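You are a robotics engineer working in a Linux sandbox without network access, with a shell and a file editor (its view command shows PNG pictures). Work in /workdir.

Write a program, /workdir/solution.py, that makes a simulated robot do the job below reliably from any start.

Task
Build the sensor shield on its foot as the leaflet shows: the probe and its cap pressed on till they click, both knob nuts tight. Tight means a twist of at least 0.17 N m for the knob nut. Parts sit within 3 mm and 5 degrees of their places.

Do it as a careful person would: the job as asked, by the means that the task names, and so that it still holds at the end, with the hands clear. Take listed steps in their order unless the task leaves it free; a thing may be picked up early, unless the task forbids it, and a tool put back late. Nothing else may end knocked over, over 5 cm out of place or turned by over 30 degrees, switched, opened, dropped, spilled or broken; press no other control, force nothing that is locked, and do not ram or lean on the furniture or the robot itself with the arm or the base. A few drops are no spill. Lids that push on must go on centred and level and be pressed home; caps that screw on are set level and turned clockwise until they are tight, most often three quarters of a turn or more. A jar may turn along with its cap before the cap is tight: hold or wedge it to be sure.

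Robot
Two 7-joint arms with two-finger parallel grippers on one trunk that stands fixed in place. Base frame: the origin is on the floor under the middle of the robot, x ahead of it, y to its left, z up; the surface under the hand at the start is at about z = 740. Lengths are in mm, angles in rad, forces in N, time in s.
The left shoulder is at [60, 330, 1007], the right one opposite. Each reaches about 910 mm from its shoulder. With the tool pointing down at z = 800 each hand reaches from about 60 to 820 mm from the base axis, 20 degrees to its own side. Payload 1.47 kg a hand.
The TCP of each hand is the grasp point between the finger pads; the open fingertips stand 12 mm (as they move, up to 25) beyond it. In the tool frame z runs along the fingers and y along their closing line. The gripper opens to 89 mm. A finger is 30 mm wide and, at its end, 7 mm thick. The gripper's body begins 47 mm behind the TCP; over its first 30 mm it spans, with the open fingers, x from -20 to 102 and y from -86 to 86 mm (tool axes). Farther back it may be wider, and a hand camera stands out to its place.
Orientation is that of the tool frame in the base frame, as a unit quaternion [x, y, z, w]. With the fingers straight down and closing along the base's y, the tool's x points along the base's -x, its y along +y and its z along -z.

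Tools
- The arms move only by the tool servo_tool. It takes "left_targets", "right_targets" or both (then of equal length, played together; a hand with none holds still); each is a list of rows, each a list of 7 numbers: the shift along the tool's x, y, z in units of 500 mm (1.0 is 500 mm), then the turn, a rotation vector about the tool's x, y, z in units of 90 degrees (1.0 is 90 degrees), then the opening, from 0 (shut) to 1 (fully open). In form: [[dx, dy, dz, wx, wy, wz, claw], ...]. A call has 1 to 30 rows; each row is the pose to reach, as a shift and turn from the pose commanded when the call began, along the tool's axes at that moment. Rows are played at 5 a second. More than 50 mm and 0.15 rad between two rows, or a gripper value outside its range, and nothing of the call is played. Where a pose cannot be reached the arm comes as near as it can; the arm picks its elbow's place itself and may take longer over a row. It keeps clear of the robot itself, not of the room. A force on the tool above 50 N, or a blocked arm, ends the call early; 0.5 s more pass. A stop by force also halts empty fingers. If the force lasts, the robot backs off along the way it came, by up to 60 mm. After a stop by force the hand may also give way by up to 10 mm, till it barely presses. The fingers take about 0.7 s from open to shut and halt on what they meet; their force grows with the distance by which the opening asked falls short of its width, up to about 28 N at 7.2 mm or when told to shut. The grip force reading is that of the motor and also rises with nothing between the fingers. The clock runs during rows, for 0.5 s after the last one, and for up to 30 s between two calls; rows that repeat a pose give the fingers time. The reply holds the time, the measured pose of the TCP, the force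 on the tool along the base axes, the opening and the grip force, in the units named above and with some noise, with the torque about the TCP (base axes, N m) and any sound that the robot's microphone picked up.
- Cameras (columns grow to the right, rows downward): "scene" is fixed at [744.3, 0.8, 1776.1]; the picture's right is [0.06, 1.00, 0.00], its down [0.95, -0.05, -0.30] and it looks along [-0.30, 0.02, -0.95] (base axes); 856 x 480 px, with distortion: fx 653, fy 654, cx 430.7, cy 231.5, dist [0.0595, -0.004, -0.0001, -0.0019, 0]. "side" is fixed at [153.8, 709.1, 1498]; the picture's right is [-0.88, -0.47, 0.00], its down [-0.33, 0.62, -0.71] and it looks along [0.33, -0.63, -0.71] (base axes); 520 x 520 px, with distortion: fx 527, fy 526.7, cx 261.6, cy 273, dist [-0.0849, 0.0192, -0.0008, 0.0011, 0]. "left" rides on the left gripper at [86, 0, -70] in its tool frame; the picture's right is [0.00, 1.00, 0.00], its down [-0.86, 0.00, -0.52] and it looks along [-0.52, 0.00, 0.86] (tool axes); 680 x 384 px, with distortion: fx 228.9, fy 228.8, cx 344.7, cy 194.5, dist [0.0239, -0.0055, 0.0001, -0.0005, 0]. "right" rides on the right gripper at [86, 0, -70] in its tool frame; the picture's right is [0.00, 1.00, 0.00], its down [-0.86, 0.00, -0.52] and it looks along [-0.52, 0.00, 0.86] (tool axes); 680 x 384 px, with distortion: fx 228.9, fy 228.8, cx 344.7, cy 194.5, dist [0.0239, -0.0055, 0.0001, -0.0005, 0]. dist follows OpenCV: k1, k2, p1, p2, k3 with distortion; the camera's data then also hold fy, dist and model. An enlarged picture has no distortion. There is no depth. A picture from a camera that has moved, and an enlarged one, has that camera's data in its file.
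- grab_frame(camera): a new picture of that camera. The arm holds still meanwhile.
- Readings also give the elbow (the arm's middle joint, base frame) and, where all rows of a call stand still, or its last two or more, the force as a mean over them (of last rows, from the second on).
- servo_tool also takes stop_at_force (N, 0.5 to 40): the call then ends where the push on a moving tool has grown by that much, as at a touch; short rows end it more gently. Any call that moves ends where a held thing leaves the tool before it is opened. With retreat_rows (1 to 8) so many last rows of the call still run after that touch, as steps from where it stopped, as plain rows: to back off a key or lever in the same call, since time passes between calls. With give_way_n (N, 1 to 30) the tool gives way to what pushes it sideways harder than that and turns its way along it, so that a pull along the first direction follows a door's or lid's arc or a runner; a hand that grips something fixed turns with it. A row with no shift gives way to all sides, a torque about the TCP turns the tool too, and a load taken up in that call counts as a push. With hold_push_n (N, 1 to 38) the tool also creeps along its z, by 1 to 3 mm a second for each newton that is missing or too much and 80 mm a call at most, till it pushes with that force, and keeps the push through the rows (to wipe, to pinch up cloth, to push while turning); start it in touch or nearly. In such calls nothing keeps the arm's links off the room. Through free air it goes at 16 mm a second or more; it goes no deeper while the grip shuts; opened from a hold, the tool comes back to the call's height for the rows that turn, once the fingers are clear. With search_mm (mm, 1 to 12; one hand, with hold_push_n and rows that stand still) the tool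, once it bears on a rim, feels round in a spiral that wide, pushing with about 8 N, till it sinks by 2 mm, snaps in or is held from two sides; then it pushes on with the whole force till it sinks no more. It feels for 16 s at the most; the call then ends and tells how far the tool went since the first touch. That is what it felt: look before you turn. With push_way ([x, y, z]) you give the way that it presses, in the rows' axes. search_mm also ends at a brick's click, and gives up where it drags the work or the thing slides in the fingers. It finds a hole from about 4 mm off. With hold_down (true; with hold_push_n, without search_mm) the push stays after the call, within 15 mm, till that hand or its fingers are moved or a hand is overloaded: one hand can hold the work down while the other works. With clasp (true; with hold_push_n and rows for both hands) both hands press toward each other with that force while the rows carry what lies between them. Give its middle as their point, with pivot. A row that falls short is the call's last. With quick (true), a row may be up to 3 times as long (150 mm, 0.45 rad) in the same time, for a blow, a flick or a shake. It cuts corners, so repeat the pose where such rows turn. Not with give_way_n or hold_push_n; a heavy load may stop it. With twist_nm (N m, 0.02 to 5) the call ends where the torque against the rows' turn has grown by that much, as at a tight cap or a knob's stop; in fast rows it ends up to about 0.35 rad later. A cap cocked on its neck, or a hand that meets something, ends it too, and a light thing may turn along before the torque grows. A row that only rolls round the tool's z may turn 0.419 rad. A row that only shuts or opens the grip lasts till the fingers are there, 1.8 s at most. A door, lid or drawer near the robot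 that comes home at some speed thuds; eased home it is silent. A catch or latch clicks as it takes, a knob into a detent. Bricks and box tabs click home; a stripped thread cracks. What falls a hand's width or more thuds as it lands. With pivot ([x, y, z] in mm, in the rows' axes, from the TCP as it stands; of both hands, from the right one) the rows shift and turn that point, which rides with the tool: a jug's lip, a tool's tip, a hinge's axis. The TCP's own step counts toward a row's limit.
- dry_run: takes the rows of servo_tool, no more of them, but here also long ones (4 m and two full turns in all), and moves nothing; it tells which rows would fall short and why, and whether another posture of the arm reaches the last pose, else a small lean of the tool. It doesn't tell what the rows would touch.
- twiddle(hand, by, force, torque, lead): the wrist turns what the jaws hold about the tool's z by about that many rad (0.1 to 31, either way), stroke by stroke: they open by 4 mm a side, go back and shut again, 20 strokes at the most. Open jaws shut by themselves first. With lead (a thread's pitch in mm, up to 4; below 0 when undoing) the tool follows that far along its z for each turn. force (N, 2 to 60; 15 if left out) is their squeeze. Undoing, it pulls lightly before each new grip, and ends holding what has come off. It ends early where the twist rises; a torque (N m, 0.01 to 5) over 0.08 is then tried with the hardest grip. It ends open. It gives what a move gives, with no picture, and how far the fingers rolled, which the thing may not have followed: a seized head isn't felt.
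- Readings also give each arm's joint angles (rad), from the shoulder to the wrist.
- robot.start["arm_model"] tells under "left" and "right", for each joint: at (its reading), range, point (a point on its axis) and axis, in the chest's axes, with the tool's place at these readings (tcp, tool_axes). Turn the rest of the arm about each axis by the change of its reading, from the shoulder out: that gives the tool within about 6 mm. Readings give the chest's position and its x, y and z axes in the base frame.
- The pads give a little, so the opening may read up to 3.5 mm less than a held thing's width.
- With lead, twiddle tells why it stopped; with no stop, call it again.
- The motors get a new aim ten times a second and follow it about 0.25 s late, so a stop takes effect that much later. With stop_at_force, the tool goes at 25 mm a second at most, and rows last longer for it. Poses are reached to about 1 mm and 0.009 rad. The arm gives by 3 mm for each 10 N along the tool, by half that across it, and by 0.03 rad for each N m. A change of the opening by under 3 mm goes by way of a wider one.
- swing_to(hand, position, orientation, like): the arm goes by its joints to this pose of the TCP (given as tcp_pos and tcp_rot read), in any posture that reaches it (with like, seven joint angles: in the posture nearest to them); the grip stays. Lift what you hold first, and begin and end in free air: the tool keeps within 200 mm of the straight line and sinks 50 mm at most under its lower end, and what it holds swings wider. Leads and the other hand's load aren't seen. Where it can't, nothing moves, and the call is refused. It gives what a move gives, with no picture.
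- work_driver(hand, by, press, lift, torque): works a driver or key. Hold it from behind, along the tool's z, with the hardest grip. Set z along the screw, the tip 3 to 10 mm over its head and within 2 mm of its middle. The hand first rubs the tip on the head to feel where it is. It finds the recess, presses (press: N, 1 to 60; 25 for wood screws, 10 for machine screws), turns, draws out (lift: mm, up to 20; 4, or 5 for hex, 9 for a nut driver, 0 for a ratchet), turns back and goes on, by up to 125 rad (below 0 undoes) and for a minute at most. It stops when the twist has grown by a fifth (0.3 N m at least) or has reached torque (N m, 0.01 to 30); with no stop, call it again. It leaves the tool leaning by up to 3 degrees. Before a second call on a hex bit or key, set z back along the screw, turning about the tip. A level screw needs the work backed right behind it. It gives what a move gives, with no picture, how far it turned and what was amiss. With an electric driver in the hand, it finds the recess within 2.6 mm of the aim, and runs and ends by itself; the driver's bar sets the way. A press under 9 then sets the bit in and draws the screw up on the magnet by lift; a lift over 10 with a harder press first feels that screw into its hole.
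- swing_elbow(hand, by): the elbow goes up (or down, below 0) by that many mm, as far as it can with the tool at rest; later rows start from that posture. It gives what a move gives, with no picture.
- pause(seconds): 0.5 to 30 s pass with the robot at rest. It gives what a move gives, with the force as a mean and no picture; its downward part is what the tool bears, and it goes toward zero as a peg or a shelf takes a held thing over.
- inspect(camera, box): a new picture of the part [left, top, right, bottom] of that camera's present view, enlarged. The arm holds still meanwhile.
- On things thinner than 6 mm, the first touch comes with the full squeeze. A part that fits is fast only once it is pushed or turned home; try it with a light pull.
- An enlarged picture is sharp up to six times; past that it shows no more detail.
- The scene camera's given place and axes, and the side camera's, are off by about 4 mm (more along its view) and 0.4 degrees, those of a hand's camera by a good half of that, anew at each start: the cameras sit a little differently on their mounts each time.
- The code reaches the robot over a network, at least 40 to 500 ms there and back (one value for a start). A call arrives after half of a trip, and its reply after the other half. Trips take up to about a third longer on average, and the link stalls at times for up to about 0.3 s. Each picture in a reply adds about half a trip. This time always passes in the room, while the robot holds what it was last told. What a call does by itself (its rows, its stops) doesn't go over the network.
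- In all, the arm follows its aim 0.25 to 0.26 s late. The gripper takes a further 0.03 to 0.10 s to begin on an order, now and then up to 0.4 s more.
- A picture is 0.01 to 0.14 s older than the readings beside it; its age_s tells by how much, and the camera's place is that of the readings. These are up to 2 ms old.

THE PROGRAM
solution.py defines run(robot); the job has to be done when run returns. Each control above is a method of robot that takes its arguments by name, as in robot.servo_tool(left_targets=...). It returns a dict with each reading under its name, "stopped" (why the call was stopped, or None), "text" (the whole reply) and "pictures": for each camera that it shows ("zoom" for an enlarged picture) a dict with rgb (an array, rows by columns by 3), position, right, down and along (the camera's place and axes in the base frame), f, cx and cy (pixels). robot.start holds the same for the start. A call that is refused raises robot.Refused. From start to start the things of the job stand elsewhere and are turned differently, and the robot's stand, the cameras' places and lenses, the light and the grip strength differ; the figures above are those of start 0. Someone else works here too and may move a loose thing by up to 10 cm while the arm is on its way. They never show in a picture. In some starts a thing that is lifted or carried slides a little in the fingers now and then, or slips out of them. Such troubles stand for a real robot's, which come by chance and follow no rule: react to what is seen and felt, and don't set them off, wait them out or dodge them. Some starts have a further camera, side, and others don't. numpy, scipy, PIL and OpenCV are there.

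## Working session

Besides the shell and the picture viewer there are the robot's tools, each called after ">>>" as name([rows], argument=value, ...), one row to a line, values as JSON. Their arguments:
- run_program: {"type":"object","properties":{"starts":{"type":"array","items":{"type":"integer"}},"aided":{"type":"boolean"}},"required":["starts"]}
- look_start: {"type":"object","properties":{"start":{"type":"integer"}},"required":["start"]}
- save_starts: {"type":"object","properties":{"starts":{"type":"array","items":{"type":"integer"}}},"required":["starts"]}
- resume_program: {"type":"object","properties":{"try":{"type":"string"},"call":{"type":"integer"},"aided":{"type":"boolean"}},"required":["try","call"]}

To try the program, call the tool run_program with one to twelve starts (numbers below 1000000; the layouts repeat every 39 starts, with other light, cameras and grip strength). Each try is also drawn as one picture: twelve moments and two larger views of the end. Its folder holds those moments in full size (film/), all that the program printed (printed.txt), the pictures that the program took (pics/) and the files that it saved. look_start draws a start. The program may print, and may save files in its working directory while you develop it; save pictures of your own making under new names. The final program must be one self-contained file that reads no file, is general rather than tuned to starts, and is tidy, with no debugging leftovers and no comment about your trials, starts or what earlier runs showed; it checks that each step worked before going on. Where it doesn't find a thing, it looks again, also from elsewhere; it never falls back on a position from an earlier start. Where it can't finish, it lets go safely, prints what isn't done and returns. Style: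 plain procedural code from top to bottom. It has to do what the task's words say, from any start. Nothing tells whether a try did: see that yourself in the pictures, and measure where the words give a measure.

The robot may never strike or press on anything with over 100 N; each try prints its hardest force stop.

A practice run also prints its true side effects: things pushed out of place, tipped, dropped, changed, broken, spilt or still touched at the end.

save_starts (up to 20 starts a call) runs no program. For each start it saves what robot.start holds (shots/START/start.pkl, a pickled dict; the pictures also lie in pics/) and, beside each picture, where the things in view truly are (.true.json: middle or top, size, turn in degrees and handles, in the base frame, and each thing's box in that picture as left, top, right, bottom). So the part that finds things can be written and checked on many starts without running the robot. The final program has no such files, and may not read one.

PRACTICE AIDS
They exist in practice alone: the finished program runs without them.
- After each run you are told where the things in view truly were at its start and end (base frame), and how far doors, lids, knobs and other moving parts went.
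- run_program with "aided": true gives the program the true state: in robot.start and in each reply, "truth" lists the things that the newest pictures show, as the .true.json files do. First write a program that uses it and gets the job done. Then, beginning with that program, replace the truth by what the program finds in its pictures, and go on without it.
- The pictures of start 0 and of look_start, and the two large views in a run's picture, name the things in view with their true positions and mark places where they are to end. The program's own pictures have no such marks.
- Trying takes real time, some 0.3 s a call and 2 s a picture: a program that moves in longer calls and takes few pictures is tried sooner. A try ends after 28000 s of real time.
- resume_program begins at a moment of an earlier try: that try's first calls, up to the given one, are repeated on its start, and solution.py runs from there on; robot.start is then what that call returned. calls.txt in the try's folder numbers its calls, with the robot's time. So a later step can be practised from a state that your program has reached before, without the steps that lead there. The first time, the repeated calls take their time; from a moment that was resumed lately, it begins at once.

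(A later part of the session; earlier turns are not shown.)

```bash
cd /workdir; for s in 39 43 60 45; do echo "=== $s"; grep -E "^DROP|^stray_readings|^search_strays|^line_up|TROUBLE in (pick|line|do_)|^look_closely|^real|searched" runs/027_start$s/o.txt | cut -c1-260 | head -60; done
```

```text
=== 39
look_closely t131 c45 v18 probe [439.9  89.9 774.5] 0.33 -> probe [440.2  90.1 774.5] 0.50 n19
line_up t131 c45 v18 right probe [440.2  90.1 774.5] 0.50 take yaw -45 tilt 0 bite 62 -> press  yaw -60 tilt 0 cost 1.2
DROP step 1 variant 0 probe [528.5  71.8 816.8] 0.50
searched probe 0
stray_readings t180 c79 v28 on foot [531.2  70.3 762.5] 0.00: probeL-37/114 [548.9  54.4 778.5] 0.35 | probeL-21 [522.1  19.2 775. ] 0.02 | probeL-37/114 [549.   54.3 778.3] 0.35 | probeL-58 [497.7  30.2 759. ] 0.02
search_strays t180 c79 v28 built 1 strays ['probeL-37/114 [549.   54.3 778.3] 0.35'] truth [[548.0, 54.0, 778.0]]
look_closely t211 c82 v29 probeL-37/114 [549.   54.3 778.3] 0.35 -> probeL-38/114 [549.4  54.3 778.3] 0.42 n19
line_up t211 c82 v29 left probeL-38/114 [549.4  54.3 778.3] 0.42 take yaw -106 tilt 0 bite 35 -> rest 0 yaw -119 tilt -5 cost 12.4
look_closely t242 c99 v31 probeL-30 [404.1  -5.3 759. ] 1.00 -> None n19
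look_closely t247 c101 v32 probeL-61 [412.7  -2.3 759. ] 0.38 -> probeL-61 [412.9  -2.4 759. ] 0.41 n19
line_up t247 c101 v32 left probeL-61 [412.9  -2.4 759. ] 0.41 take yaw 119 tilt -10 bite 53 -> press  yaw -165 tilt 80 cost 7.7
look_closely t294 c130 v37 cap [332.3 218.  754. ] 0.43 -> cap [332.5 218.2 754. ] 0.44 n18
line_up t294 c130 v37 left cap [332.5 218.2 754. ] 0.44 take yaw 15 tilt 0 bite 62 -> press  yaw 45 tilt 0 cost 1.4
DROP step 2 variant 0 cap [559.2  70.  850.8] 0.44
searched cap 0
stray_readings t336 c164 v48 on foot [530.8  70.  762.5] 0.00: cap [558.4  69.5 781. ] 0.48 | cap [558.4  69.5 781. ] 0.49 | capL-95 [526.8  21.8 760.4] 0.03 | capL-5 [542.1  19.8 776.4] 0.04
search_strays t336 c164 v48 built 2 strays ['cap [558.4  69.5 781. ] 0.49'] truth []
look_closely t348 c167 v49 cap [558.4  69.5 781. ] 0.49 -> cap [558.7  69.4 781. ] 0.50 n18
line_up t348 c167 v49 left cap [558.7  69.4 781. ] 0.50 take yaw 180 tilt 0 bite 77 -> press  yaw -135 tilt 0 cost 1.6
look_closely t404 c200 v54 spacer [547.6 155.  759. ] 0.42 -> spacer [547.9 155.4 759. ] 0.59 n17
line_up t404 c200 v54 left spacer [547.9 155.4 759. ] 0.59 take yaw 90 tilt 0 bite 52 -> thread  yaw 75 tilt 0 cost 2.9
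DROP step 3 variant 0 spacer [530.8 107.4 882.3] 0.59
searched spacer 9
stray_readings t446 c230 v64 on foot [531.   69.8 762.5] 0.00: spacer [531.3 107.2 775. ] 0.25 | spacerL90 [530.5  47.3 774. ] 0.14 | spacerL113 [535.3  90.7 774. ] 0.13
search_strays t446 c230 v64 built 4 strays [] truth [[530.0, 107.0, 775.0]]
look_closely t456 c232 v65 spacer [444.5  12.1 759. ] 0.49 -> spacer [444.9  12.3 759. ] 0.58 n16
line_up t456 c232 v65 left spacer [444.9  12.3 759. ] 0.58 take yaw 30 tilt 0 bite 52 -> thread  yaw 60 tilt 0 cost 3.0
DROP step 4 variant 2 spacer [550.9 234.5 817.7] 0.58
searched spacer 9
stray_readings t483 c252 v72 on ring [585.6 234.7 763. ] 0.41: spacer [548.7 235.9 773.4] 0.49 | spacer [595.9 224.8 759. ] 0.01 | spacerL43 [578.5 221.  758. ] 0.04
search_strays t483 c252 v72 built 4 strays ['spacer [548.7 235.9 773.4] 0.49'] truth [[530.0, 107.0, 775.0], [548.0, 236.0, 773.0]]
look_closely t494 c254 v73 spacer [548.7 235.9 773.4] 0.49 -> spacer [548.3 235.6 773.4] 0.45 n16
line_up t494 c254 v73 left spacer [548.3 235.6 773.4] 0.45 take yaw 180 tilt -10 bite 48 -> thread  yaw -150 tilt -10 cost 4.1
look_closely t568 c309 v82 ring [585.6 234.7 763. ] 0.41 -> ring [585.8 234.9 763. ] 0.49 n15
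line_up t568 c309 v82 left ring [585.8 234.9 763. ] 0.49 take yaw -90 tilt 0 bite 30 -> thread  yaw -90 tilt 0 cost 2.5
DROP step 5 variant 0 ring [526.3  69.7 880.6] 0.49
searched ring 3
stray_readings t618 c340 v88 on foot [531.   70.  762.5] 0.00: ringL-2/51 [545.2 144.  926.5] 0.03 | ringL180/62 [527.7  71.1 864.9] 0.20 | ringL0/56 [628.2 173.2 818.3] 0.09 | ringL3/45 [598.7 148.8 849.8] 0.05
stray_readings t646 c345 v89 on roof [ 580.9 -100.4  763.8] 0.46: ringL-1/62 [ 655.6 -186.4  787.4] 0.05 | ringL-1/63 [ 648.3 -183.4  796.4] 0.05 | ringL-8/57 [ 648.  -182.6  791.4] 0.03 | ring [527.9  31.7 773.6] 0.03
stray_readings t671 c350 v90 on ring [435.7 234.5 763. ] 0.46: ring [432.5 230.1 747.4] 0.14 | ringL9/16 [415.9 230.8 784.3] 0.09 | ringL44/26 [408.7 224.  810.1] 0.08 | ring [428.5 228.7 758.2] 0.11
stray_readings t693 c352 v91 on ring [585.7 384.9 763. ] 0.43: ringL0/62 [696.5 389.6 783.6] 0.05 | ringL-6/54 [652.6 367.4 842.7] 0.07 | ringL94/45 [531.7 474.7 765.6] 0.04 | ringL90/64 [521.9 450.4 815.6] 0.08
stray_readings t709 c354 v92 on ring [435.5 384.7 763. ] 0.44: ringL38/45 [406.3 504.2 801. ] 0.05 | ringL90/65 [388.1 456.7 801.1] 0.05 | ringL88/62 [386.9 460.7 799.7] 0.06 | ringL93/34 [404.9 508.3 753.8] 0.05
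stray_readings t727 c356 v93 on foot [531.   70.  762.5] 0.00: ringL180/63 [527.8  70.7 865.1] 0.29 | ringL180/62 [528.   70.5 863.9] 0.27 | ringL179/62 [528.1  70.5 863.9] 0.28 | ringL180/58 [527.2  70.5 862.3] 0.23
search_strays t727 c356 v93 built 5 strays ['ringL180/63 [527.8  70.7 865.1] 0.29'] truth [[527.0, 71.0, 865.0]]
look_closely t761 c359 v94 ring [435.7 234.5 763. ] 0.46 -> ring [435.9 235.2 763. ] 0.47 n15
line_up t761 c359 v94 left ring [435.9 235.2 763. ] 0.47 take yaw 90 tilt 0 bite 30 -> rest 0 yaw 90 tilt 0 cost 2.4
look_closely t812 c373 v96 ring [445. 195. 763.] 1.00 -> ring [445.4 195.3 763. ] 0.47 n15
line_up t812 c373 v96 left ring [445.4 195.3 763. ] 0.47 take yaw 96 tilt 0 bite 30 -> rest 0 yaw 90 tilt 0 cost 2.4
look_closely t863 c388 v98 ring [445. 195. 763.] 1.00 -> ring [444.4 195.  763. ] 0.47 n15
line_up t863 c388 v98 left ring [444.4 195.  763. ] 0.47 take yaw 90 tilt 0 bite 30 -> rest 0 yaw 90 tilt 0 cost 2.4
look_closely t915 c403 v100 ring [445. 195. 763.] 1.00 -> ring [445.5 194.3 763. ] 0.47 n15
line_up t915 c403 v100 left ring [445.5 194.3 763. ] 0.47 take yaw 90 tilt 0 bite 30 -> rest 0 yaw 90 tilt 0 cost 2.4
look_closely t964 c417 v102 ring [445. 195. 763.] 1.00 -> ring [444.8 194.5 763. ] 0.47 n15
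line_up t964 c417 v102 left ring [444.8 194.5 763. ] 0.47 take yaw 90 tilt 0 bite 30 -> rest 0 yaw 90 tilt 0 cost 2.4
look_closely t1016 c432 v104 ring [445. 195. 763.] 1.00 -> ring [445.4 194.1 763. ] 0.47 n15
line_up t1016 c432 v104 left ring [445.4 194.1 763. ] 0.47 take yaw 90 tilt 0 bite 30 -> rest 0 yaw 90 tilt 0 cost 2.4
look_closely t1067 c447 v106 ring [445. 195. 763.] 1.00 -> ring [445.3 195.1 763. ] 0.46 n15
line_up t1067 c447 v106 left ring [445.3 195.1 763. ] 0.46 take yaw 90 tilt 0 bite 30 -> rest 0 yaw 90 tilt 0 cost 2.4
 TROUBLE in do_step [1087.8, 460] ring 1 does not get to its place
real 3858 sim [1093.6, 464]
=== 43
look_closely t140 c49 v18 probeL1 [346.7 412.3 748. ] 0.25 -> probeL-179 [324.5 411.4 748. ] 0.39 n19
line_up t140 c49 v18 left probeL-179 [324.5 411.4 748. ] 0.39 take yaw -179 tilt -10 bite 84 -> rest 0 yaw 60 tilt -10 cost 1.9
look_closely t172 c66 v20 probeL60 [405.2  59.1 759. ] 1.00 -> probeL59 [405.2  57.4 759. ] 0.42 n19
line_up t172 c66 v20 right probeL59 [405.2  57.4 759. ] 0.42 take yaw -121 tilt -10 bite 53 -> press  yaw -165 tilt 80 cost 5.2
DROP step 1 variant 1 probe [547.9 286.1 834.8] 0.42
searched probe 0
stray_readings t224 c95 v30 on ring [585.1 284.1 763. ] 0.35: probe [548.  286.5 788.9] 0.39 | probe [548.  286.5 788.9] 0.40 | probeL90 [654.  269.1 759. ] 0.01 | probeL112 [552.  273.2 773.4] 0.04
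search_strays t224 c95 v30 built 1 strays ['probe [548.  286.5 788.9] 0.40'] truth [[548.0, 287.0, 789.0]]
look_closely t234 c97 v31 probe [548.  286.5 788.9] 0.40 -> probe [547.9 286.7 788.9] 0.47 n19
line_up t234 c97 v31 left probe [547.9 286.7 788.9] 0.47 take yaw 60 tilt 0 bite 62 -> press  yaw 60 tilt 0 cost 1.3
look_closely t275 c124 v36 cap [324.4 154.1 754. ] 0.50 -> cap [324.7 153.6 754. ] 0.50 n18
line_up t275 c124 v36 left cap [324.7 153.6 754. ] 0.50 take yaw 0 tilt 0 bite 77 -> press  yaw 45 tilt 0 cost 1.2
DROP step 2 variant 1 cap [552.  -50.9 824.8] 0.50
searched cap 1
look_closely t307 c142 v40 cap [556.  -51.2 765. ] 0.50 -> cap [558.5 -50.3 765. ] 0.22 n17
line_up t307 c142 v40 left cap [558.5 -50.3 765. ] 0.22 take yaw 0 tilt 0 bite 77 -> press  yaw 45 tilt 0 cost 1.9
 TROUBLE in pick_up [312.5, 144] the fingers met something on their way to the cap
searched cap 1
look_closely t328 c152 v43 cap [556.  -51.9 765. ] 0.51 -> cap [559.3 -45.6 765. ] 0.24 n17
line_up t328 c152 v43 left cap [559.3 -45.6 765. ] 0.24 take yaw 30 tilt 0 bite 77 -> press  yaw 45 tilt 0 cost 1.5
 TROUBLE in pick_up [333.5, 154] the fingers met something on their way to the cap
searched cap 1
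look_closely t348 c162 v46 cap [556.3 -52.7 765. ] 0.50 -> cap [555.9 -43.  765. ] 0.24 n17
line_up t348 c162 v46 left cap [555.9 -43.  765. ] 0.24 take yaw 60 tilt 0 bite 77 -> press  yaw 45 tilt 0 cost 1.5
 TROUBLE in pick_up [354.2, 164] the fingers met something on their way to the cap
searched cap 1
look_closely t370 c172 v49 cap [557.3 -53.8 765. ] 0.51 -> None n17
searched cap 1
look_closely t385 c177 v52 cap [557.2 -52.9 765. ] 0.52 -> None n17
searched cap 1
look_closely t404 c183 v56 cap [557.4 -52.9 765. ] 0.53 -> None n17
searched cap 1
look_closely t422 c188 v59 cap [557.4 -52.9 765. ] 0.51 -> None n17
searched cap 1
look_closely t440 c193 v62 cap [557.3 -52.9 765. ] 0.51 -> None n17
searched cap 1
look_closely t460 c198 v65 cap [557.3 -53.1 765. ] 0.52 -> None n17
searched cap 1
look_closely t481 c203 v68 cap [557.4 -53.1 765. ] 0.52 -> None n17
searched cap 1
look_closely t503 c208 v71 cap [557.3 -53.1 765. ] 0.51 -> None n17
searched cap 1
look_closely t524 c214 v75 cap [557.6 -52.9 765. ] 0.52 -> None n17
searched cap 1
look_closely t540 c220 v79 cap [557.3 -52.9 765. ] 0.51 -> cap [559.6 -50.5 766.5] 0.22 n17
look_closely t545 c222 v80 cap [559.6 -50.5 766.5] 0.22 -> None n17
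searched cap 1
look_closely t558 c227 v83 cap [557.1 -53.3 765. ] 0.53 -> cap [566.1 -48.  765. ] 0.20 n17
line_up t558 c227 v83 left cap [566.1 -48.  765. ] 0.20 take yaw 15 tilt -10 bite 70 -> press  yaw 60 tilt -10 cost 2.7
 TROUBLE in pick_up [565.8, 229] the fingers met something on their way to the cap
searched cap 1
look_closely t583 c238 v87 cap [556.8 -53.  765. ] 0.52 -> None n17
searched cap 1
look_closely t597 c243 v90 cap [557.6 -52.9 765. ] 0.52 -> None n17
searched cap 1
look_closely t612 c248 v93 cap [557.4 -52.9 765. ] 0.52 -> None n17
searched cap 1
look_closely t628 c253 v96 cap [557.4 -53.1 765. ] 0.51 -> None n17
searched cap 1
look_closely t649 c261 v99 cap [557.6 -52.8 765. ] 0.52 -> None n17
=== 60
look_closely t133 c46 v18 probe [ 307.9 -235.1  774.5] 0.38 -> probe [ 307.7 -235.   774.5] 0.51 n19
line_up t133 c46 v18 right probe [ 307.7 -235.   774.5] 0.51 take yaw -105 tilt 0 bite 62 -> press  yaw -120 tilt 0 cost 1.5
DROP step 1 variant 2 probe [530.7 135.3 835.4] 0.51
searched probe 0
stray_readings t175 c75 v27 on roof [534.7 135.4 763.8] 0.47: probe [527.2 134.5 788.9] 0.22 | probe [527.2 134.6 788.9] 0.21 | probe [527.2 134.6 788.9] 0.21 | probe [527.2 134.6 788.9] 0.21
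stray_readings t183 c81 v32 on ring [534.5 285.8 763. ] 0.43: probeL-106 [538.6 259.9 759. ] 0.01 | probeL100 [545.6 292.7 759. ] 0.01 | probeL-112 [538.4 266.9 759. ] 0.02
stray_readings t190 c87 v37 on ring [377.8 111.4 763. ] 0.47: probeL-116 [375.4  90.  759. ] 0.01 | probeL141 [371.9 130.7 759. ] 0.01 | probeL-88 [387.6  92.8 759. ] 0.01
stray_readings t204 c96 v42 on foot [479.4 -29.8 762.5] 0.00: probe [471.4 -33.6 790.5] 0.04 | probe [471.5 -33.7 790.5] 0.04 | probeL-66 [437.1 -62.  775. ] 0.02
stray_readings t217 c105 v47 on ring [384.4 284.9 763. ] 0.42: probeL-103 [391.8 267.7 759. ] 0.01 | probeL-107 [383.4 261.2 773.4] 0.01 | probeL-61 [373.  277.7 759. ] 0.01
stray_readings t230 c114 v52 on roof [ 519.9 -171.6  763.8] 0.52: probe [ 511.9 -174.8  788.9] 0.05 | probeL97 [ 516.8 -184.3  773.4] 0.02 | probeL144 [455.8 -95.5 759. ] 0.01
stray_readings t242 c123 v58 on roof [534.7 135.4 763.8] 0.47: probe [529.  137.5 788.9] 0.25 | probe [528.7 136.9 788.9] 0.25 | probeL-26 [540.7 148.7 773.4] 0.01 | probe [529.  137.5 788.9] 0.25
search_strays t242 c123 v58 built 1 strays ['probe [529.  137.5 788.9] 0.25'] truth [[532.0, 135.0, 775.0]]
look_closely t250 c125 v59 probe [529.  137.5 788.9] 0.25 -> None n18
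searched probe 0
look_closely t372 c171 v83 probe [531.4 136.6 774.5] 0.46 -> probe [531.3 136.3 774.5] 0.48 n18
line_up t372 c171 v83 left probe [531.3 136.3 774.5] 0.48 take yaw 60 tilt 0 bite 62 -> press  yaw 60 tilt 0 cost 1.2
 TROUBLE in pick_up [377.8, 174] the fingers met something on their way to the probe
searched probe 0
stray_readings t391 c187 v91 on roof [535.  135.2 763.8] 0.47: probe [526.9 134.6 788.9] 0.23 | probe [526.9 134.7 788.9] 0.21 | probe [527.  134.7 788.9] 0.21 | probeL41 [541.2 125.6 773.4] 0.01
search_strays t391 c187 v91 built 1 strays ['probe [526.9 134.6 788.9] 0.23'] truth [[532.0, 135.0, 775.0]]
look_closely t400 c189 v92 probe [526.9 134.6 788.9] 0.23 -> probe [530.9 128.6 788.9] 0.20 n19
line_up t400 c189 v92 left probe [530.9 128.6 788.9] 0.20 take yaw 90 tilt 0 bite 57 -> press  yaw 60 tilt 0 cost 2.4
 TROUBLE in pick_up [410.7, 197] the probe sits askew between the fingers
searched probe 1
look_closely t435 c209 v96 probe [437.4 195.6 774.5] 0.43 -> probe [437.8 195.9 774.5] 0.50 n19
line_up t435 c209 v96 left probe [437.8 195.9 774.5] 0.50 take yaw 60 tilt 0 bite 62 -> press  yaw 105 tilt 0 cost 1.5
look_closely t485 c250 v101 cap [ 609.1 -162.3  765. ] 0.40 -> cap [ 608.7 -162.   765. ] 0.50 n18
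line_up t485 c250 v101 right cap [ 608.7 -162.   765. ] 0.50 take yaw -45 tilt 0 bite 77 -> press  yaw -45 tilt 0 cost 1.0
DROP step 2 variant 2 cap [474.5 -29.9 838.9] 0.50
searched cap 0
stray_readings t526 c286 v112 on foot [479.5 -29.8 762.5] 0.00: capL-153/20 [494.3 -23.8 783.4] 0.31 | capL-177/24 [495.8 -25.4 783.7] 0.34 | capL0/180 [476.3 -31.8 781. ] 0.11 | capL-94 [475.6 -78.1 760.4] 0.03
search_strays t526 c286 v112 built 2 strays ['capL-177/24 [495.8 -25.4 783.7] 0.34'] truth []
look_closely t534 c289 v113 capL-177/24 [495.8 -25.4 783.7] 0.34 -> None n17
searched cap 0
 TROUBLE in line_up [635.9, 330] no cap is found that a hand can take
 TROUBLE in do_step [635.9, 330] no cap is found that a hand can take
real 760 sim [655.1, 334]
=== 45
look_closely t137 c50 v18 probe [439.5 301.3 774.5] 0.40 -> probe [440.  301.7 774.5] 0.48 n19
line_up t137 c50 v18 left probe [440.  301.7 774.5] 0.48 take yaw 60 tilt 0 bite 62 -> press  yaw 60 tilt 0 cost 1.3
DROP step 1 variant 3 probe [442.1 119.2 830. ] 0.48
searched probe 0
stray_readings t185 c90 v29 on foot [478.9 120.2 762.5] 0.00: probe [442.1 116.4 790.5] 0.42 | probe [442.1 116.4 790.5] 0.43 | probeL92 [441.5 100.6 775. ] 0.04 | probe [471.1 115.2 790.5] 0.04
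search_strays t185 c90 v29 built 1 strays ['probe [442.1 116.4 790.5] 0.43'] truth [[443.0, 116.0, 791.0]]
look_closely t193 c92 v30 probe [442.1 116.4 790.5] 0.43 -> probe [442.8 116.3 790.5] 0.47 n19
line_up t193 c92 v30 left probe [442.8 116.3 790.5] 0.47 take yaw 0 tilt 0 bite 62 -> press  yaw 60 tilt 0 cost 1.4
look_closely t243 c128 v35 cap [278.7  35.7 754. ] 0.54 -> cap [278.7  36.3 754. ] 0.52 n18
line_up t243 c128 v35 left cap [278.7  36.3 754. ] 0.52 take yaw 90 tilt 0 bite 62 -> press  yaw 105 tilt 0 cost 1.3
DROP step 2 variant 3 cap [568.7 285.  823.8] 0.52
searched cap 0
stray_readings t274 c151 v43 on ring [533.9 285.2 763. ] 0.47: cap [569.1 285.1 779.4] 0.47 | cap [569.2 285.1 779.4] 0.47 | capL-120 [532.  272.  774.8] 0.02 | capL-10 [533.  294.8 760.4] 0.02
search_strays t274 c151 v43 built 2 strays ['cap [569.1 285.1 779.4] 0.47'] truth []
look_closely t281 c153 v44 cap [569.1 285.1 779.4] 0.47 -> cap [568.8 285.  779.4] 0.49 n18
line_up t281 c153 v44 left cap [568.8 285.  779.4] 0.49 take yaw 45 tilt 0 bite 69 -> press  yaw 45 tilt 0 cost 1.1
look_closely t337 c186 v49 spacer [494.9 201.  759. ] 0.50 -> spacer [494.9 201.5 759. ] 0.62 n17
line_up t337 c186 v49 left spacer [494.9 201.5 759. ] 0.62 take yaw 90 tilt 0 bite 52 -> thread  yaw 90 tilt 0 cost 3.4
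DROP step 3 variant 3 spacer [503.3 -10.7 820.7] 0.62
searched spacer 9
stray_readings t380 c213 v57 on roof [499.  -35.9 763.8] 0.55: spacer [503.7 -11.  773.4] 0.51 | spacer [498.  -35.6 773.4] 0.23 | spacer [498.1 -35.7 773.4] 0.23
search_strays t380 c213 v57 built 3 strays ['spacer [503.7 -11.  773.4] 0.51'] truth [[504.0, -11.0, 773.0]]
look_closely t393 c215 v58 spacer [503.7 -11.  773.4] 0.51 -> spacer [503.3 -10.8 773.4] 0.51 n17
line_up t393 c215 v58 right spacer [503.3 -10.8 773.4] 0.51 take yaw 75 tilt 0 bite 52 -> thread  yaw 90 tilt 0 cost 3.5
look_closely t434 c242 v65 spacer [576.1  93.4 759. ] 0.41 -> spacer [575.8  93.3 759. ] 0.60 n16
line_up t434 c242 v65 right spacer [575.8  93.3 759. ] 0.60 take yaw 60 tilt 0 bite 52 -> thread  yaw 60 tilt 0 cost 3.0
DROP step 4 variant 1 spacer [475.8  81.2 888.1] 0.60
searched spacer 9
stray_readings t490 c281 v74 on foot [479.2 118.5 762.5] 0.00: spacerL86 [448.2  94.5 774. ] 0.50 | spacerL102/60 [477.4  99.2 777.1] 0.07 | spacerL117 [466.5 138.3 774. ] 0.09
search_strays t490 c281 v74 built 4 strays ['spacerL86 [448.2  94.5 774. ] 0.50'] truth [[479.0, 156.0, 775.0], [449.0, 94.0, 773.0]]
look_closely t517 c284 v75 spacerL86 [448.2  94.5 774. ] 0.50 -> spacerL85 [447.8  94.9 774. ] 0.56 n16
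line_up t517 c284 v75 left spacerL85 [447.8  94.9 774. ] 0.56 take yaw 175 tilt 0 bite 45 -> rest 0 yaw 150 tilt 0 cost 3.9
look_closely t546 c299 v77 spacer [377.1 -31.8 759. ] 0.53 -> spacer [376.7 -31.4 759. ] 0.59 n16
line_up t546 c299 v77 left spacer [376.7 -31.4 759. ] 0.59 take yaw 105 tilt 0 bite 52 -> thread  yaw 105 tilt 0 cost 3.0
look_closely t585 c325 v82 ring [534.  285.6 763. ] 0.43 -> ring [533.6 285.6 763. ] 0.51 n15
line_up t585 c325 v82 left ring [533.6 285.6 763. ] 0.51 take yaw 90 tilt 0 bite 30 -> thread  yaw 91 tilt 0 cost 2.5
DROP step 5 variant 3 ring [386.8 116.9 882. ] 0.51
searched ring 3
stray_readings t641 c360 v88 on foot [479.  118.6 762.5] 0.00: ring [381.8 111.8 773.5] 0.41 | ring [382.9 107.9 819.2] 0.19 | ring [381.8 111.8 773.6] 0.41 | ring [381.8 111.8 773.5] 0.41
search_strays t641 c360 v88 built 5 strays ['ring [381.8 111.8 773.5] 0.41'] truth [[383.0, 112.0, 774.0]]
look_closely t673 c362 v89 ring [381.8 111.8 773.5] 0.41 -> ring [382.1 112.1 773.5] 0.46 n15
line_up t673 c362 v89 left ring [382.1 112.1 773.5] 0.46 take yaw 52 tilt -10 bite 19 -> thread  yaw -131 tilt -0 cost 6.3
searched ring 4
look_closely t728 c386 v95 ring [324.6 278.6 763. ] 0.45 -> ring [324.6 278.5 763. ] 0.52 n15
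line_up t728 c386 v95 left ring [324.6 278.5 763. ] 0.52 take yaw 95 tilt 0 bite 30 -> thread  yaw 91 tilt 0 cost 2.6
look_closely t767 c411 v100 spacer [270.9 111.2 748. ] 0.48 -> spacer [271.1 111.2 748. ] 0.60 n14
line_up t767 c411 v100 left spacer [271.1 111.2 748. ] 0.60 take yaw 0 tilt 0 bite 52 -> thread  yaw 60 tilt 0 cost 2.2
DROP step 6 variant 3 spacer [453.2 155.4 888. ] 0.60
searched spacer 9
stray_readings t803 c441 v109 on ring [479.2 118.8 783. ] 1.00: spacer [453.3 154.8 793.4] 0.52 | spacerL-7/68 [469.7 101.5 794.9] 0.13 | spacerL177/17 [450.6 145.3 795.1] 0.12
search_strays t803 c441 v109 built 6 strays ['spacer [453.3 154.8 793.4] 0.52'] truth [[481.0, 82.0, 775.0], [479.0, 156.0, 775.0], [454.0, 154.0, 793.0]]
look_closely t813 c443 v110 spacer [453.3 154.8 793.4] 0.52 -> spacer [452.9 154.8 793.4] 0.55 n14
line_up t813 c443 v110 left spacer [452.9 154.8 793.4] 0.55 take yaw 150 tilt 0 bite 44 -> thread  yaw 150 tilt 0 cost 3.6
real 854 sim [861.4, 477]
```

```bash
cd /workdir; cat dev/p4_plan.py
```

```text
# ---------------------------------------------------------------- choosing how to take and to put a part

# For each kind: the band of heights that the pads may take, its width, and the fingertips' height when it stands.
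GRIPS = {
    "spacer": (0.0, 16.0, 14.0, 3.0),
    "nut": (3.8, 18.0, 23.0, 7.0),
    "probe": (0.0, 26.0, 16.0, 11.0),
    "cap": (0.0, 27.0, 18.8, 9.0),
    "ring": (14.0, 24.0, 50.0, 15.5),
    "roof": (14.0, 26.0, 16.0, 15.5),
}
RELEASE = 7.0
PINCH_COST = 14.0


def in_tool(part, place, axes):
    return dict(part, base=(part["base"] - place) @ axes, axes=axes.T @ part["axes"])


def in_room(held, place, axes):
    return dict(held, base=place + axes @ held["base"], axes=axes @ held["axes"])


def tool_pose(held, goal):
    """The tool's pose that puts a held part in a given pose."""
    axes = goal["axes"] @ held["axes"].T
    return goal["base"] - axes @ held["base"], axes


def grip_middle(part):
    low, high = GRIPS[part["kind"]][:2]
    return part["base"] + part["axes"][:, 2] * (low + high) / 2


def by_the_ends(held):
    return abs(held["axes"][1, 2]) > 0.7


def grip_width(held):
    return held.get("felt width") or (length(held["kind"]) if by_the_ends(held) else GRIPS[held["kind"]][2])


def squared_up(held):
    """A part as the flat pads leave it: midway between them, with its axis along them or across."""
    axis = held["axes"][:, 2]
    wanted = unit(axis * ([0, 1, 0] if by_the_ends(held) else [1, 0, 1]))
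    held = moved(held, np.r_[0, 0, 0, np.cross(axis, wanted)])
    return dict(held, base=held["base"] - middle(held) * [0, 1, 0])


def bite(held, beyond=0.0):
    """A measure, in square mm, of how much of a part's axis lies well within the pads, were they longer by so much."""
    low, high = GRIPS[held["kind"]][:2]
    points = np.arange(low + 0.25, high, 0.5)[:, None] * UP
    if by_the_ends(held):
        points = 5 * np.array([heading(angle) for angle in range(0, 360, 15)])
    x, _, z = (held["base"] + points @ held["axes"].T).T
    flutes = 2.5 * np.linalg.norm(held["axes"][:2, 2]) * (held["kind"] == "nut")
    return float(np.clip(np.minimum(15 - abs(x), fingertip(grip_width(held)) + beyond - flutes - z), 0, 5).sum() / 2)


def ways_to_take(part):
    """Yaws, tilts, offsets and spare openings of the hand, each after its cost, the plainest first."""
    kind, own_yaw = part["kind"], bearing(part["axes"][:, 0 if on_end(part) else 2])
    if kind in LARGE:
        own_yaw = bearing(part["axes"][:, 0 if part["axes"][2, 2] > 0.997 else 2])
        yaws = [(abs(skew) / 30, own_yaw + skew + half) for skew in (0, -12, 12, -24, 24) for half in (0, 180)]
    elif on_end(part):
        yaws = [(0, yaw) for yaw in range(0, 360, 15)]
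    else:
        skews = np.arange(0, 360, 22.5)
        angles = np.arcsin(abs(np.sin(np.radians(skews))) * min(1.0, np.linalg.norm(part["axes"][:2, 2])))
        by_ends = 2 + 10 * (np.pi / 2 - angles) if kind in ("spacer", "nut") else np.inf
        yaws = list(zip(np.minimum(10 * angles, by_ends), own_yaw + skews))
    offsets = (0, -4, 4, -8, 8, -11, 11) if on_end(part) else range(-18, 19, 2)
    return sorted((cost + abs(tilt) / 20 + abs(offset) / 8 + (spare < 10), yaw, tilt, offset, spare) for cost, yaw in yaws
                  for tilt in (0, -10, 10, -20, 20, -30, 30, 45, 60) for offset in offsets for spare in (10, 5))


def misgivings(place, axes, reach):
    """A cost for each earlier failure with the tool in much the same pose."""
    return sum(2.5 for there, there_axes in world["failed"]
               if np.linalg.norm(there - place) < reach and np.linalg.norm(turn_between(there_axes, axes)) < 0.3)


def grasp(part, maps, yaw, tilt, offset, spare):
    """The tool's pose for one way to take a part, as low as is wanted and there is room for; or None.
    Where the pads cannot get down to the part's middle, it is a pinch, for which they go down till they touch."""
    axes = attitude(yaw, tilt)
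    if on_end(part) and part["kind"] not in LARGE:
        part = moved(part, np.r_[0, 0, 0, np.radians(yaw + 180 * (tilt >= 0) - bearing(part["axes"][:, 0])) * part["axes"][2, 2] * part["axes"][:, 2]])
    loose = in_tool(part, np.zeros(3), axes)
    width = grip_width(loose)
    spare += 14 * np.linalg.norm(squared_up(loose)["axes"][:, 2] - loose["axes"][:, 2])
    corners = np.array([[-15, 0, fingertip(width)], [15, 0, fingertip(width)]]) @ axes.T
    edge = corners[0] + (corners[1] - corners[0]) * (0.5 - 0.4 * np.clip(tilt / 20, -1, 1))
    place = grip_middle(part) + heading(yaw) * offset - edge
    place[2] = bottom(part) + (GRIPS[part["kind"]][3] if upright(part) else 1.2) - corners[:, 2].min()
    if part["kind"] in LARGE:
        tips = place + np.vstack([corners + side * (width / 2 + 5) * axes[:, 1] for side in (1, -1)])
        place[2] += (GRIPS[part["kind"]][3] - (tips - part["base"]) @ part["axes"][:, 2]).max() / part["axes"][2, 2]
    points = np.vstack([hand_points(round(width)), hand_points(round(width + spare))])
    place[2] += max(0.0, 1.0 - headroom(maps[0], points, place, axes))
    held = squared_up(in_tool(part, place, axes))
    pinch = bite(held) < 12
    hold = bite(held, 7.5 * pinch)
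    if pinch and (hold < 8 or tilt or part["kind"] in LARGE):
        return None
    cost = 70 / hold + PINCH_COST * pinch + 1.5 * (headroom(maps[1], points, place, axes) < 0) + 15 * max(0.0, 0.27 - part["rating"])
    take = {"part": part, "place": place - 2.5 * pinch * UP, "axes": axes, "width": width + spare, "held": held, "pinch": pinch}
    return dict(take, cost=cost + misgivings(place, axes, 20))


def lookout(take, maps):
    """A place for the tool, short of a grasp, from where the camera has a clear view of the part; or None."""
    axes, target = take["axes"], middle(take["part"]) + 8 * UP
    place = target - axes[:, 2] * (70 + 0.5 * radius(take["part"]["kind"]) + length(take["part"]["kind"]) / 2)
    points = hand_points(round(take["width"]))
    place[2] += max(0.0, 20 - headroom(np.maximum(maps[1], target[2]), points, place, axes))
    line = np.linspace(target, place + axes @ CAMERA_PLACE, 60)[8:]
    return place if (line[:, 2] > maps[0][cells(line)]).all() else None


def way_to_put(held, goal, maps):
    """The tool's lowest pose over a goal, and its cost; or None where the hand has no room."""
    place, axes = tool_pose(held, goal)
    if abs(axes[2, 1]) > 0.1 or axes[2, 2] > 0.1 or axes[2, 0] < -0.8:
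        return None
    if goal["how"] == "screw" and (axes[2, 2] > -0.999 or abs(held["base"][0]) > 1.5):
        return None
    points = np.vstack([hand_points(round(grip_width(held))), hand_points(round(grip_width(held) + RELEASE))])
    short = max(0.0, 0.8 - headroom(maps[0], points, place, axes))
    if short > goal["may fall"]:
        return None
    cramped = headroom(maps[1], points, place + short * UP, axes) < -0.5
    hidden = goal["how"] == "press" and abs(axes[:, 1] @ world["built"][0]["axes"][:, 0]) < 0.2
    level = max(0.0, 0.4 + axes[2, 2])
    low_view = max(0.0, -0.28 - axes[2, 0]) * (goal["how"] != "rest")
    cost = short / (20 if goal["how"] == "thread" else 3) + 1.5 * cramped + 0.7 * hidden + 2.5 * level + 35 * low_view
    cost += goal.get("lean", 0) / 15 + misgivings(place, axes, 70 if goal["how"] == "rest" else 10)
    return {"goal": goal, "put place": place + short * UP, "put axes": axes, "put cost": cost}


def best_move(part, goals, bound=PINCH_COST):
    """The cheapest way for one hand to take a part and put it in one of some poses, if any is under a bound."""
    maps, best = height_map(part), None
    put_maps = [maps[0], height_map(part, *[rod for rod in world["rods"] if overlap(rod, goals[0])])[1]]
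    hands = [hand for hand in HANDS if all(
        np.linalg.norm((middle(thing) - shoulder(hand))[:2]) < 900 for thing in (part, goals[0]))]
    puts = {}
    for cost, *way in ways_to_take(part):
        if cost + 1 >= bound:
            break
        take = grasp(part, maps, *way)
        if take is None or cost + take["cost"] >= bound:
            continue
        key = np.r_[take["held"]["axes"][:, 2], grip_middle(take["held"])].round(2).tobytes()
        if key not in puts or part["kind"] in LARGE or goals[0]["how"] == "rest":
            puts[key] = sorted(filter(None, (way_to_put(take["held"], goal, put_maps) for goal in goals)), key=lambda put: put["put cost"])
        if not puts[key] or cost + take["cost"] + puts[key][0]["put cost"] >= bound:
            continue
        take["lookout"] = lookout(take, maps)
        for hand in hands if take["lookout"] is not None else ():
            joints = posture(hand, take["place"], take["axes"])
            if joints is None or posture(hand, take["lookout"], take["axes"]) is None:
                continue
            start = cost + take["cost"] + 0.7 * world[hand]["parked"] + 0.2 * min(2.0, abs(joints - joint_angles(hand)).max())
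            for put in puts[key]:
                if start + put["put cost"] >= bound:
                    break
                if hand not in put:
                    over = put["put place"] + UP * max(put["goal"]["entry"] + 15, 40)
                    put[hand] = None if posture(hand, over, put["put axes"]) is None else posture(hand, put["put place"], put["put axes"])
                total = np.inf if put[hand] is None else start + put["put cost"] + 0.25 * abs(put[hand] - joints).max()
                if total < bound:
                    best, bound = {**take, **put, "hand": hand, "total": total, "goals": goals}, total - 0.05
    return best and dict(best, goal=dict(best["goal"], axes=best["put axes"] @ best["held"]["axes"]))


def aim_at(part, how, entry=0.0, may_fall=0.0):
    """A goal: a part's pose, how it gets there, from what height it is guided, and how far it may slide by itself."""
    return dict(part, **{"how": how, "entry": entry, "may fall": may_fall}, rating=1.0)


def turned(goal, step=15):
    return [dict(goal, axes=turn(np.radians(yaw) * UP) @ goal["axes"]) for yaw in range(0, 360, step)]


def free_spots(part):
    """Bare places on the mat with room for a part and the fingers, the handiest first."""
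    bare = cv2.distanceTransform((world["mat"] & (height_map(part)[0] <= MAT_Z)).astype(np.uint8), cv2.DIST_L2, 3)[::5, ::5]
    points, foot = plane(MAT_Z, 5), world["built"][0]["base"]
    need = radius(part["kind"]) + (2 if part["kind"] in LARGE else 14)
    reach = np.max([np.linalg.norm((points - shoulder(hand))[..., :2], axis=-1) for hand in HANDS], axis=0)
    merit = (np.minimum(bare, need + 25) + 0.4 * np.minimum(np.linalg.norm(points - foot, axis=-1), 150)
             - 0.3 * np.maximum(reach - 640, 0) - 0.03 * np.linalg.norm(points - middle(part), axis=-1))
    merit[bare < need] = -np.inf
    spots = []
    while len(spots) < 5 and merit.max() > -np.inf:
        spots.append(points[np.unravel_index(merit.argmax(), merit.shape)].astype(float))
        merit[np.linalg.norm(points - spots[-1], axis=-1) < 60] = -np.inf
    return spots


def stance(part):
    """1 for a part that stands upright, 0 for one that lies, -1 for one that stands on its head."""
    return int(np.round(0.7 * part["axes"][2, 2]))


def rests(kind, spot, stand):
    """Poses in which a part can be let go on a spot to end in a given stance; a nut settles from a lean."""
    leans = (0, 12, 24) if kind == "nut" and stand >= 0 else (0,)
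    ends = {yaw: aim_at(tipped(kind, spot, yaw, 90 - 90 * stand), "rest", may_fall=3.0 if stand else 1.0) for yaw in range(0, 360, 30)}
    return [dict(end, **tipped(kind, spot, yaw, 90 - 90 * stand + lean), lean=lean, end=end) for lean in leans for yaw, end in ends.items()]


def with_part_at(part, pose, plan):
    """What a plan gives once a part has been moved to another pose."""
    parts = world["parts"]
    world["parts"] = [other for other in parts if other is not part] + [pose]
    result = plan(pose)
    world["parts"] = parts
    return result


def relay_move(part, goals):
    """A move to a free spot from where the part is easier to take on: a nut is stood up, other parts keep their lie."""
    kind = part["kind"]
    for spot in free_spots(part):
        if upright(part) or kind == "nut" and stance(part) == 0:
            poses = rests(kind, spot, 1)
            fit_poses = poses if kind in LARGE else poses[:1]
            ready = [pose for pose in fit_poses if with_part_at(part, pose, lambda pose: best_move(pose, goals, 6.0))]
            move = ready and best_move(part, ready if kind in LARGE else poses)
            if move:
                return move
    for spot in [] if upright(part) else free_spots(part):
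        onward = rests(kind, spot, 1) if kind == "nut" else goals
        ready = [pose for pose in rests(kind, spot, 0) if with_part_at(part, pose, lambda pose: best_move(pose, onward, 9.0))]
        move = ready and best_move(part, ready)
        if move:
            return move
    return move_aside(part, PINCH_COST) if stance(part) < 0 else None


def move_aside(part, bound):
    """A move to a free spot on which the part stays as it is, or drops level from a lean."""
    moves = (best_move(part, rests(part["kind"], spot, stance(part)), bound) for spot in free_spots(part)[:2])
    return next(filter(None, moves), None)


def way_out(part):
    """The direction in which a lying part has least far to roll till the fingers have room to take it."""
    across, maps = unit(np.cross(UP, part["axes"][:, 2])), height_map(part)
    for distance, side in itertools.product(range(15, 240, 15), (1, -1)):
        there = moved(part, np.r_[side * distance * across, 0, 0, 0])
        takes = (grasp(there, maps, *way) for cost, *way in ways_to_take(there) if cost < 3)
        if maps[0][cells(middle(there))] < bottom(part) + 3 and any(take and not take["pinch"] for take in takes):
            return side * across
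    raise Trouble(f"the {part['kind']} is hemmed in")


def next_move(parts, goals):
    """The best move for one of some parts: straight to the goal, by way of a free spot, a neighbour aside, or a pinch."""
    best, parts = None, sorted(parts, key=lambda part: np.linalg.norm(middle(part) - middle(goals[0])))
    for part in parts:
        best = best_move(part, goals, best["total"] - 0.6 if best else 9.0) or best
    for part in parts:
        best = best or relay_move(part, goals) or best_move(part, goals)
    for part, other in itertools.product(parts, world["parts"]):
        gap = np.linalg.norm(middle(other) - middle(part)) - radius(other["kind"]) - radius(part["kind"])
        if other is not part and gap < 25:
            best = best or move_aside(other, PINCH_COST)
    for part in parts:
        best = best or move_aside(part, 2.5 * PINCH_COST)
    return best


# ---------------------------------------------------------------- the leaflet's steps

PITCH = 18.4


def steps(foot):
    """The parts in the leaflet's order, each as the poses in which it may end."""
    base, yaw = foot["base"], bearing(foot["axes"][:, 0])
    rod_tops = [rod["base"] for rod in rods(foot)]
    plan = [("the probe", turned(aim_at(standing("probe", base + 16 * UP), "press", 7.0))),
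            ("the cap", turned(aim_at(standing("cap", base + 43 * UP), "press", 20.0)))]
    for level in range(5):
        seat = 16 + level * PITCH
        for top in rod_tops:
            spacer = standing("spacer", top + (seat - ROD_TOP) * UP)
            plan.append((f"a spacer of level {level + 1}", turned(aim_at(spacer, "thread", ROD_TOP - seat, ROD_TOP - seat - 13))))
        plate = standing("ring" if level < 4 else "roof", base + (seat + 4) * UP, yaw)
        plan.append((f"ring {level + 1}" if level < 4 else "the roof", turned(aim_at(plate, "thread", ROD_TOP - seat - 16, 4.0), 180)))
    for top in rod_tops:
        nut = standing("nut", top + (16 + 5 * PITCH - ROD_TOP) * UP)
        plan.append(("a knob nut", turned(aim_at(nut, "screw", ROD_TOP - 16 - 5 * PITCH))))
    return plan
```

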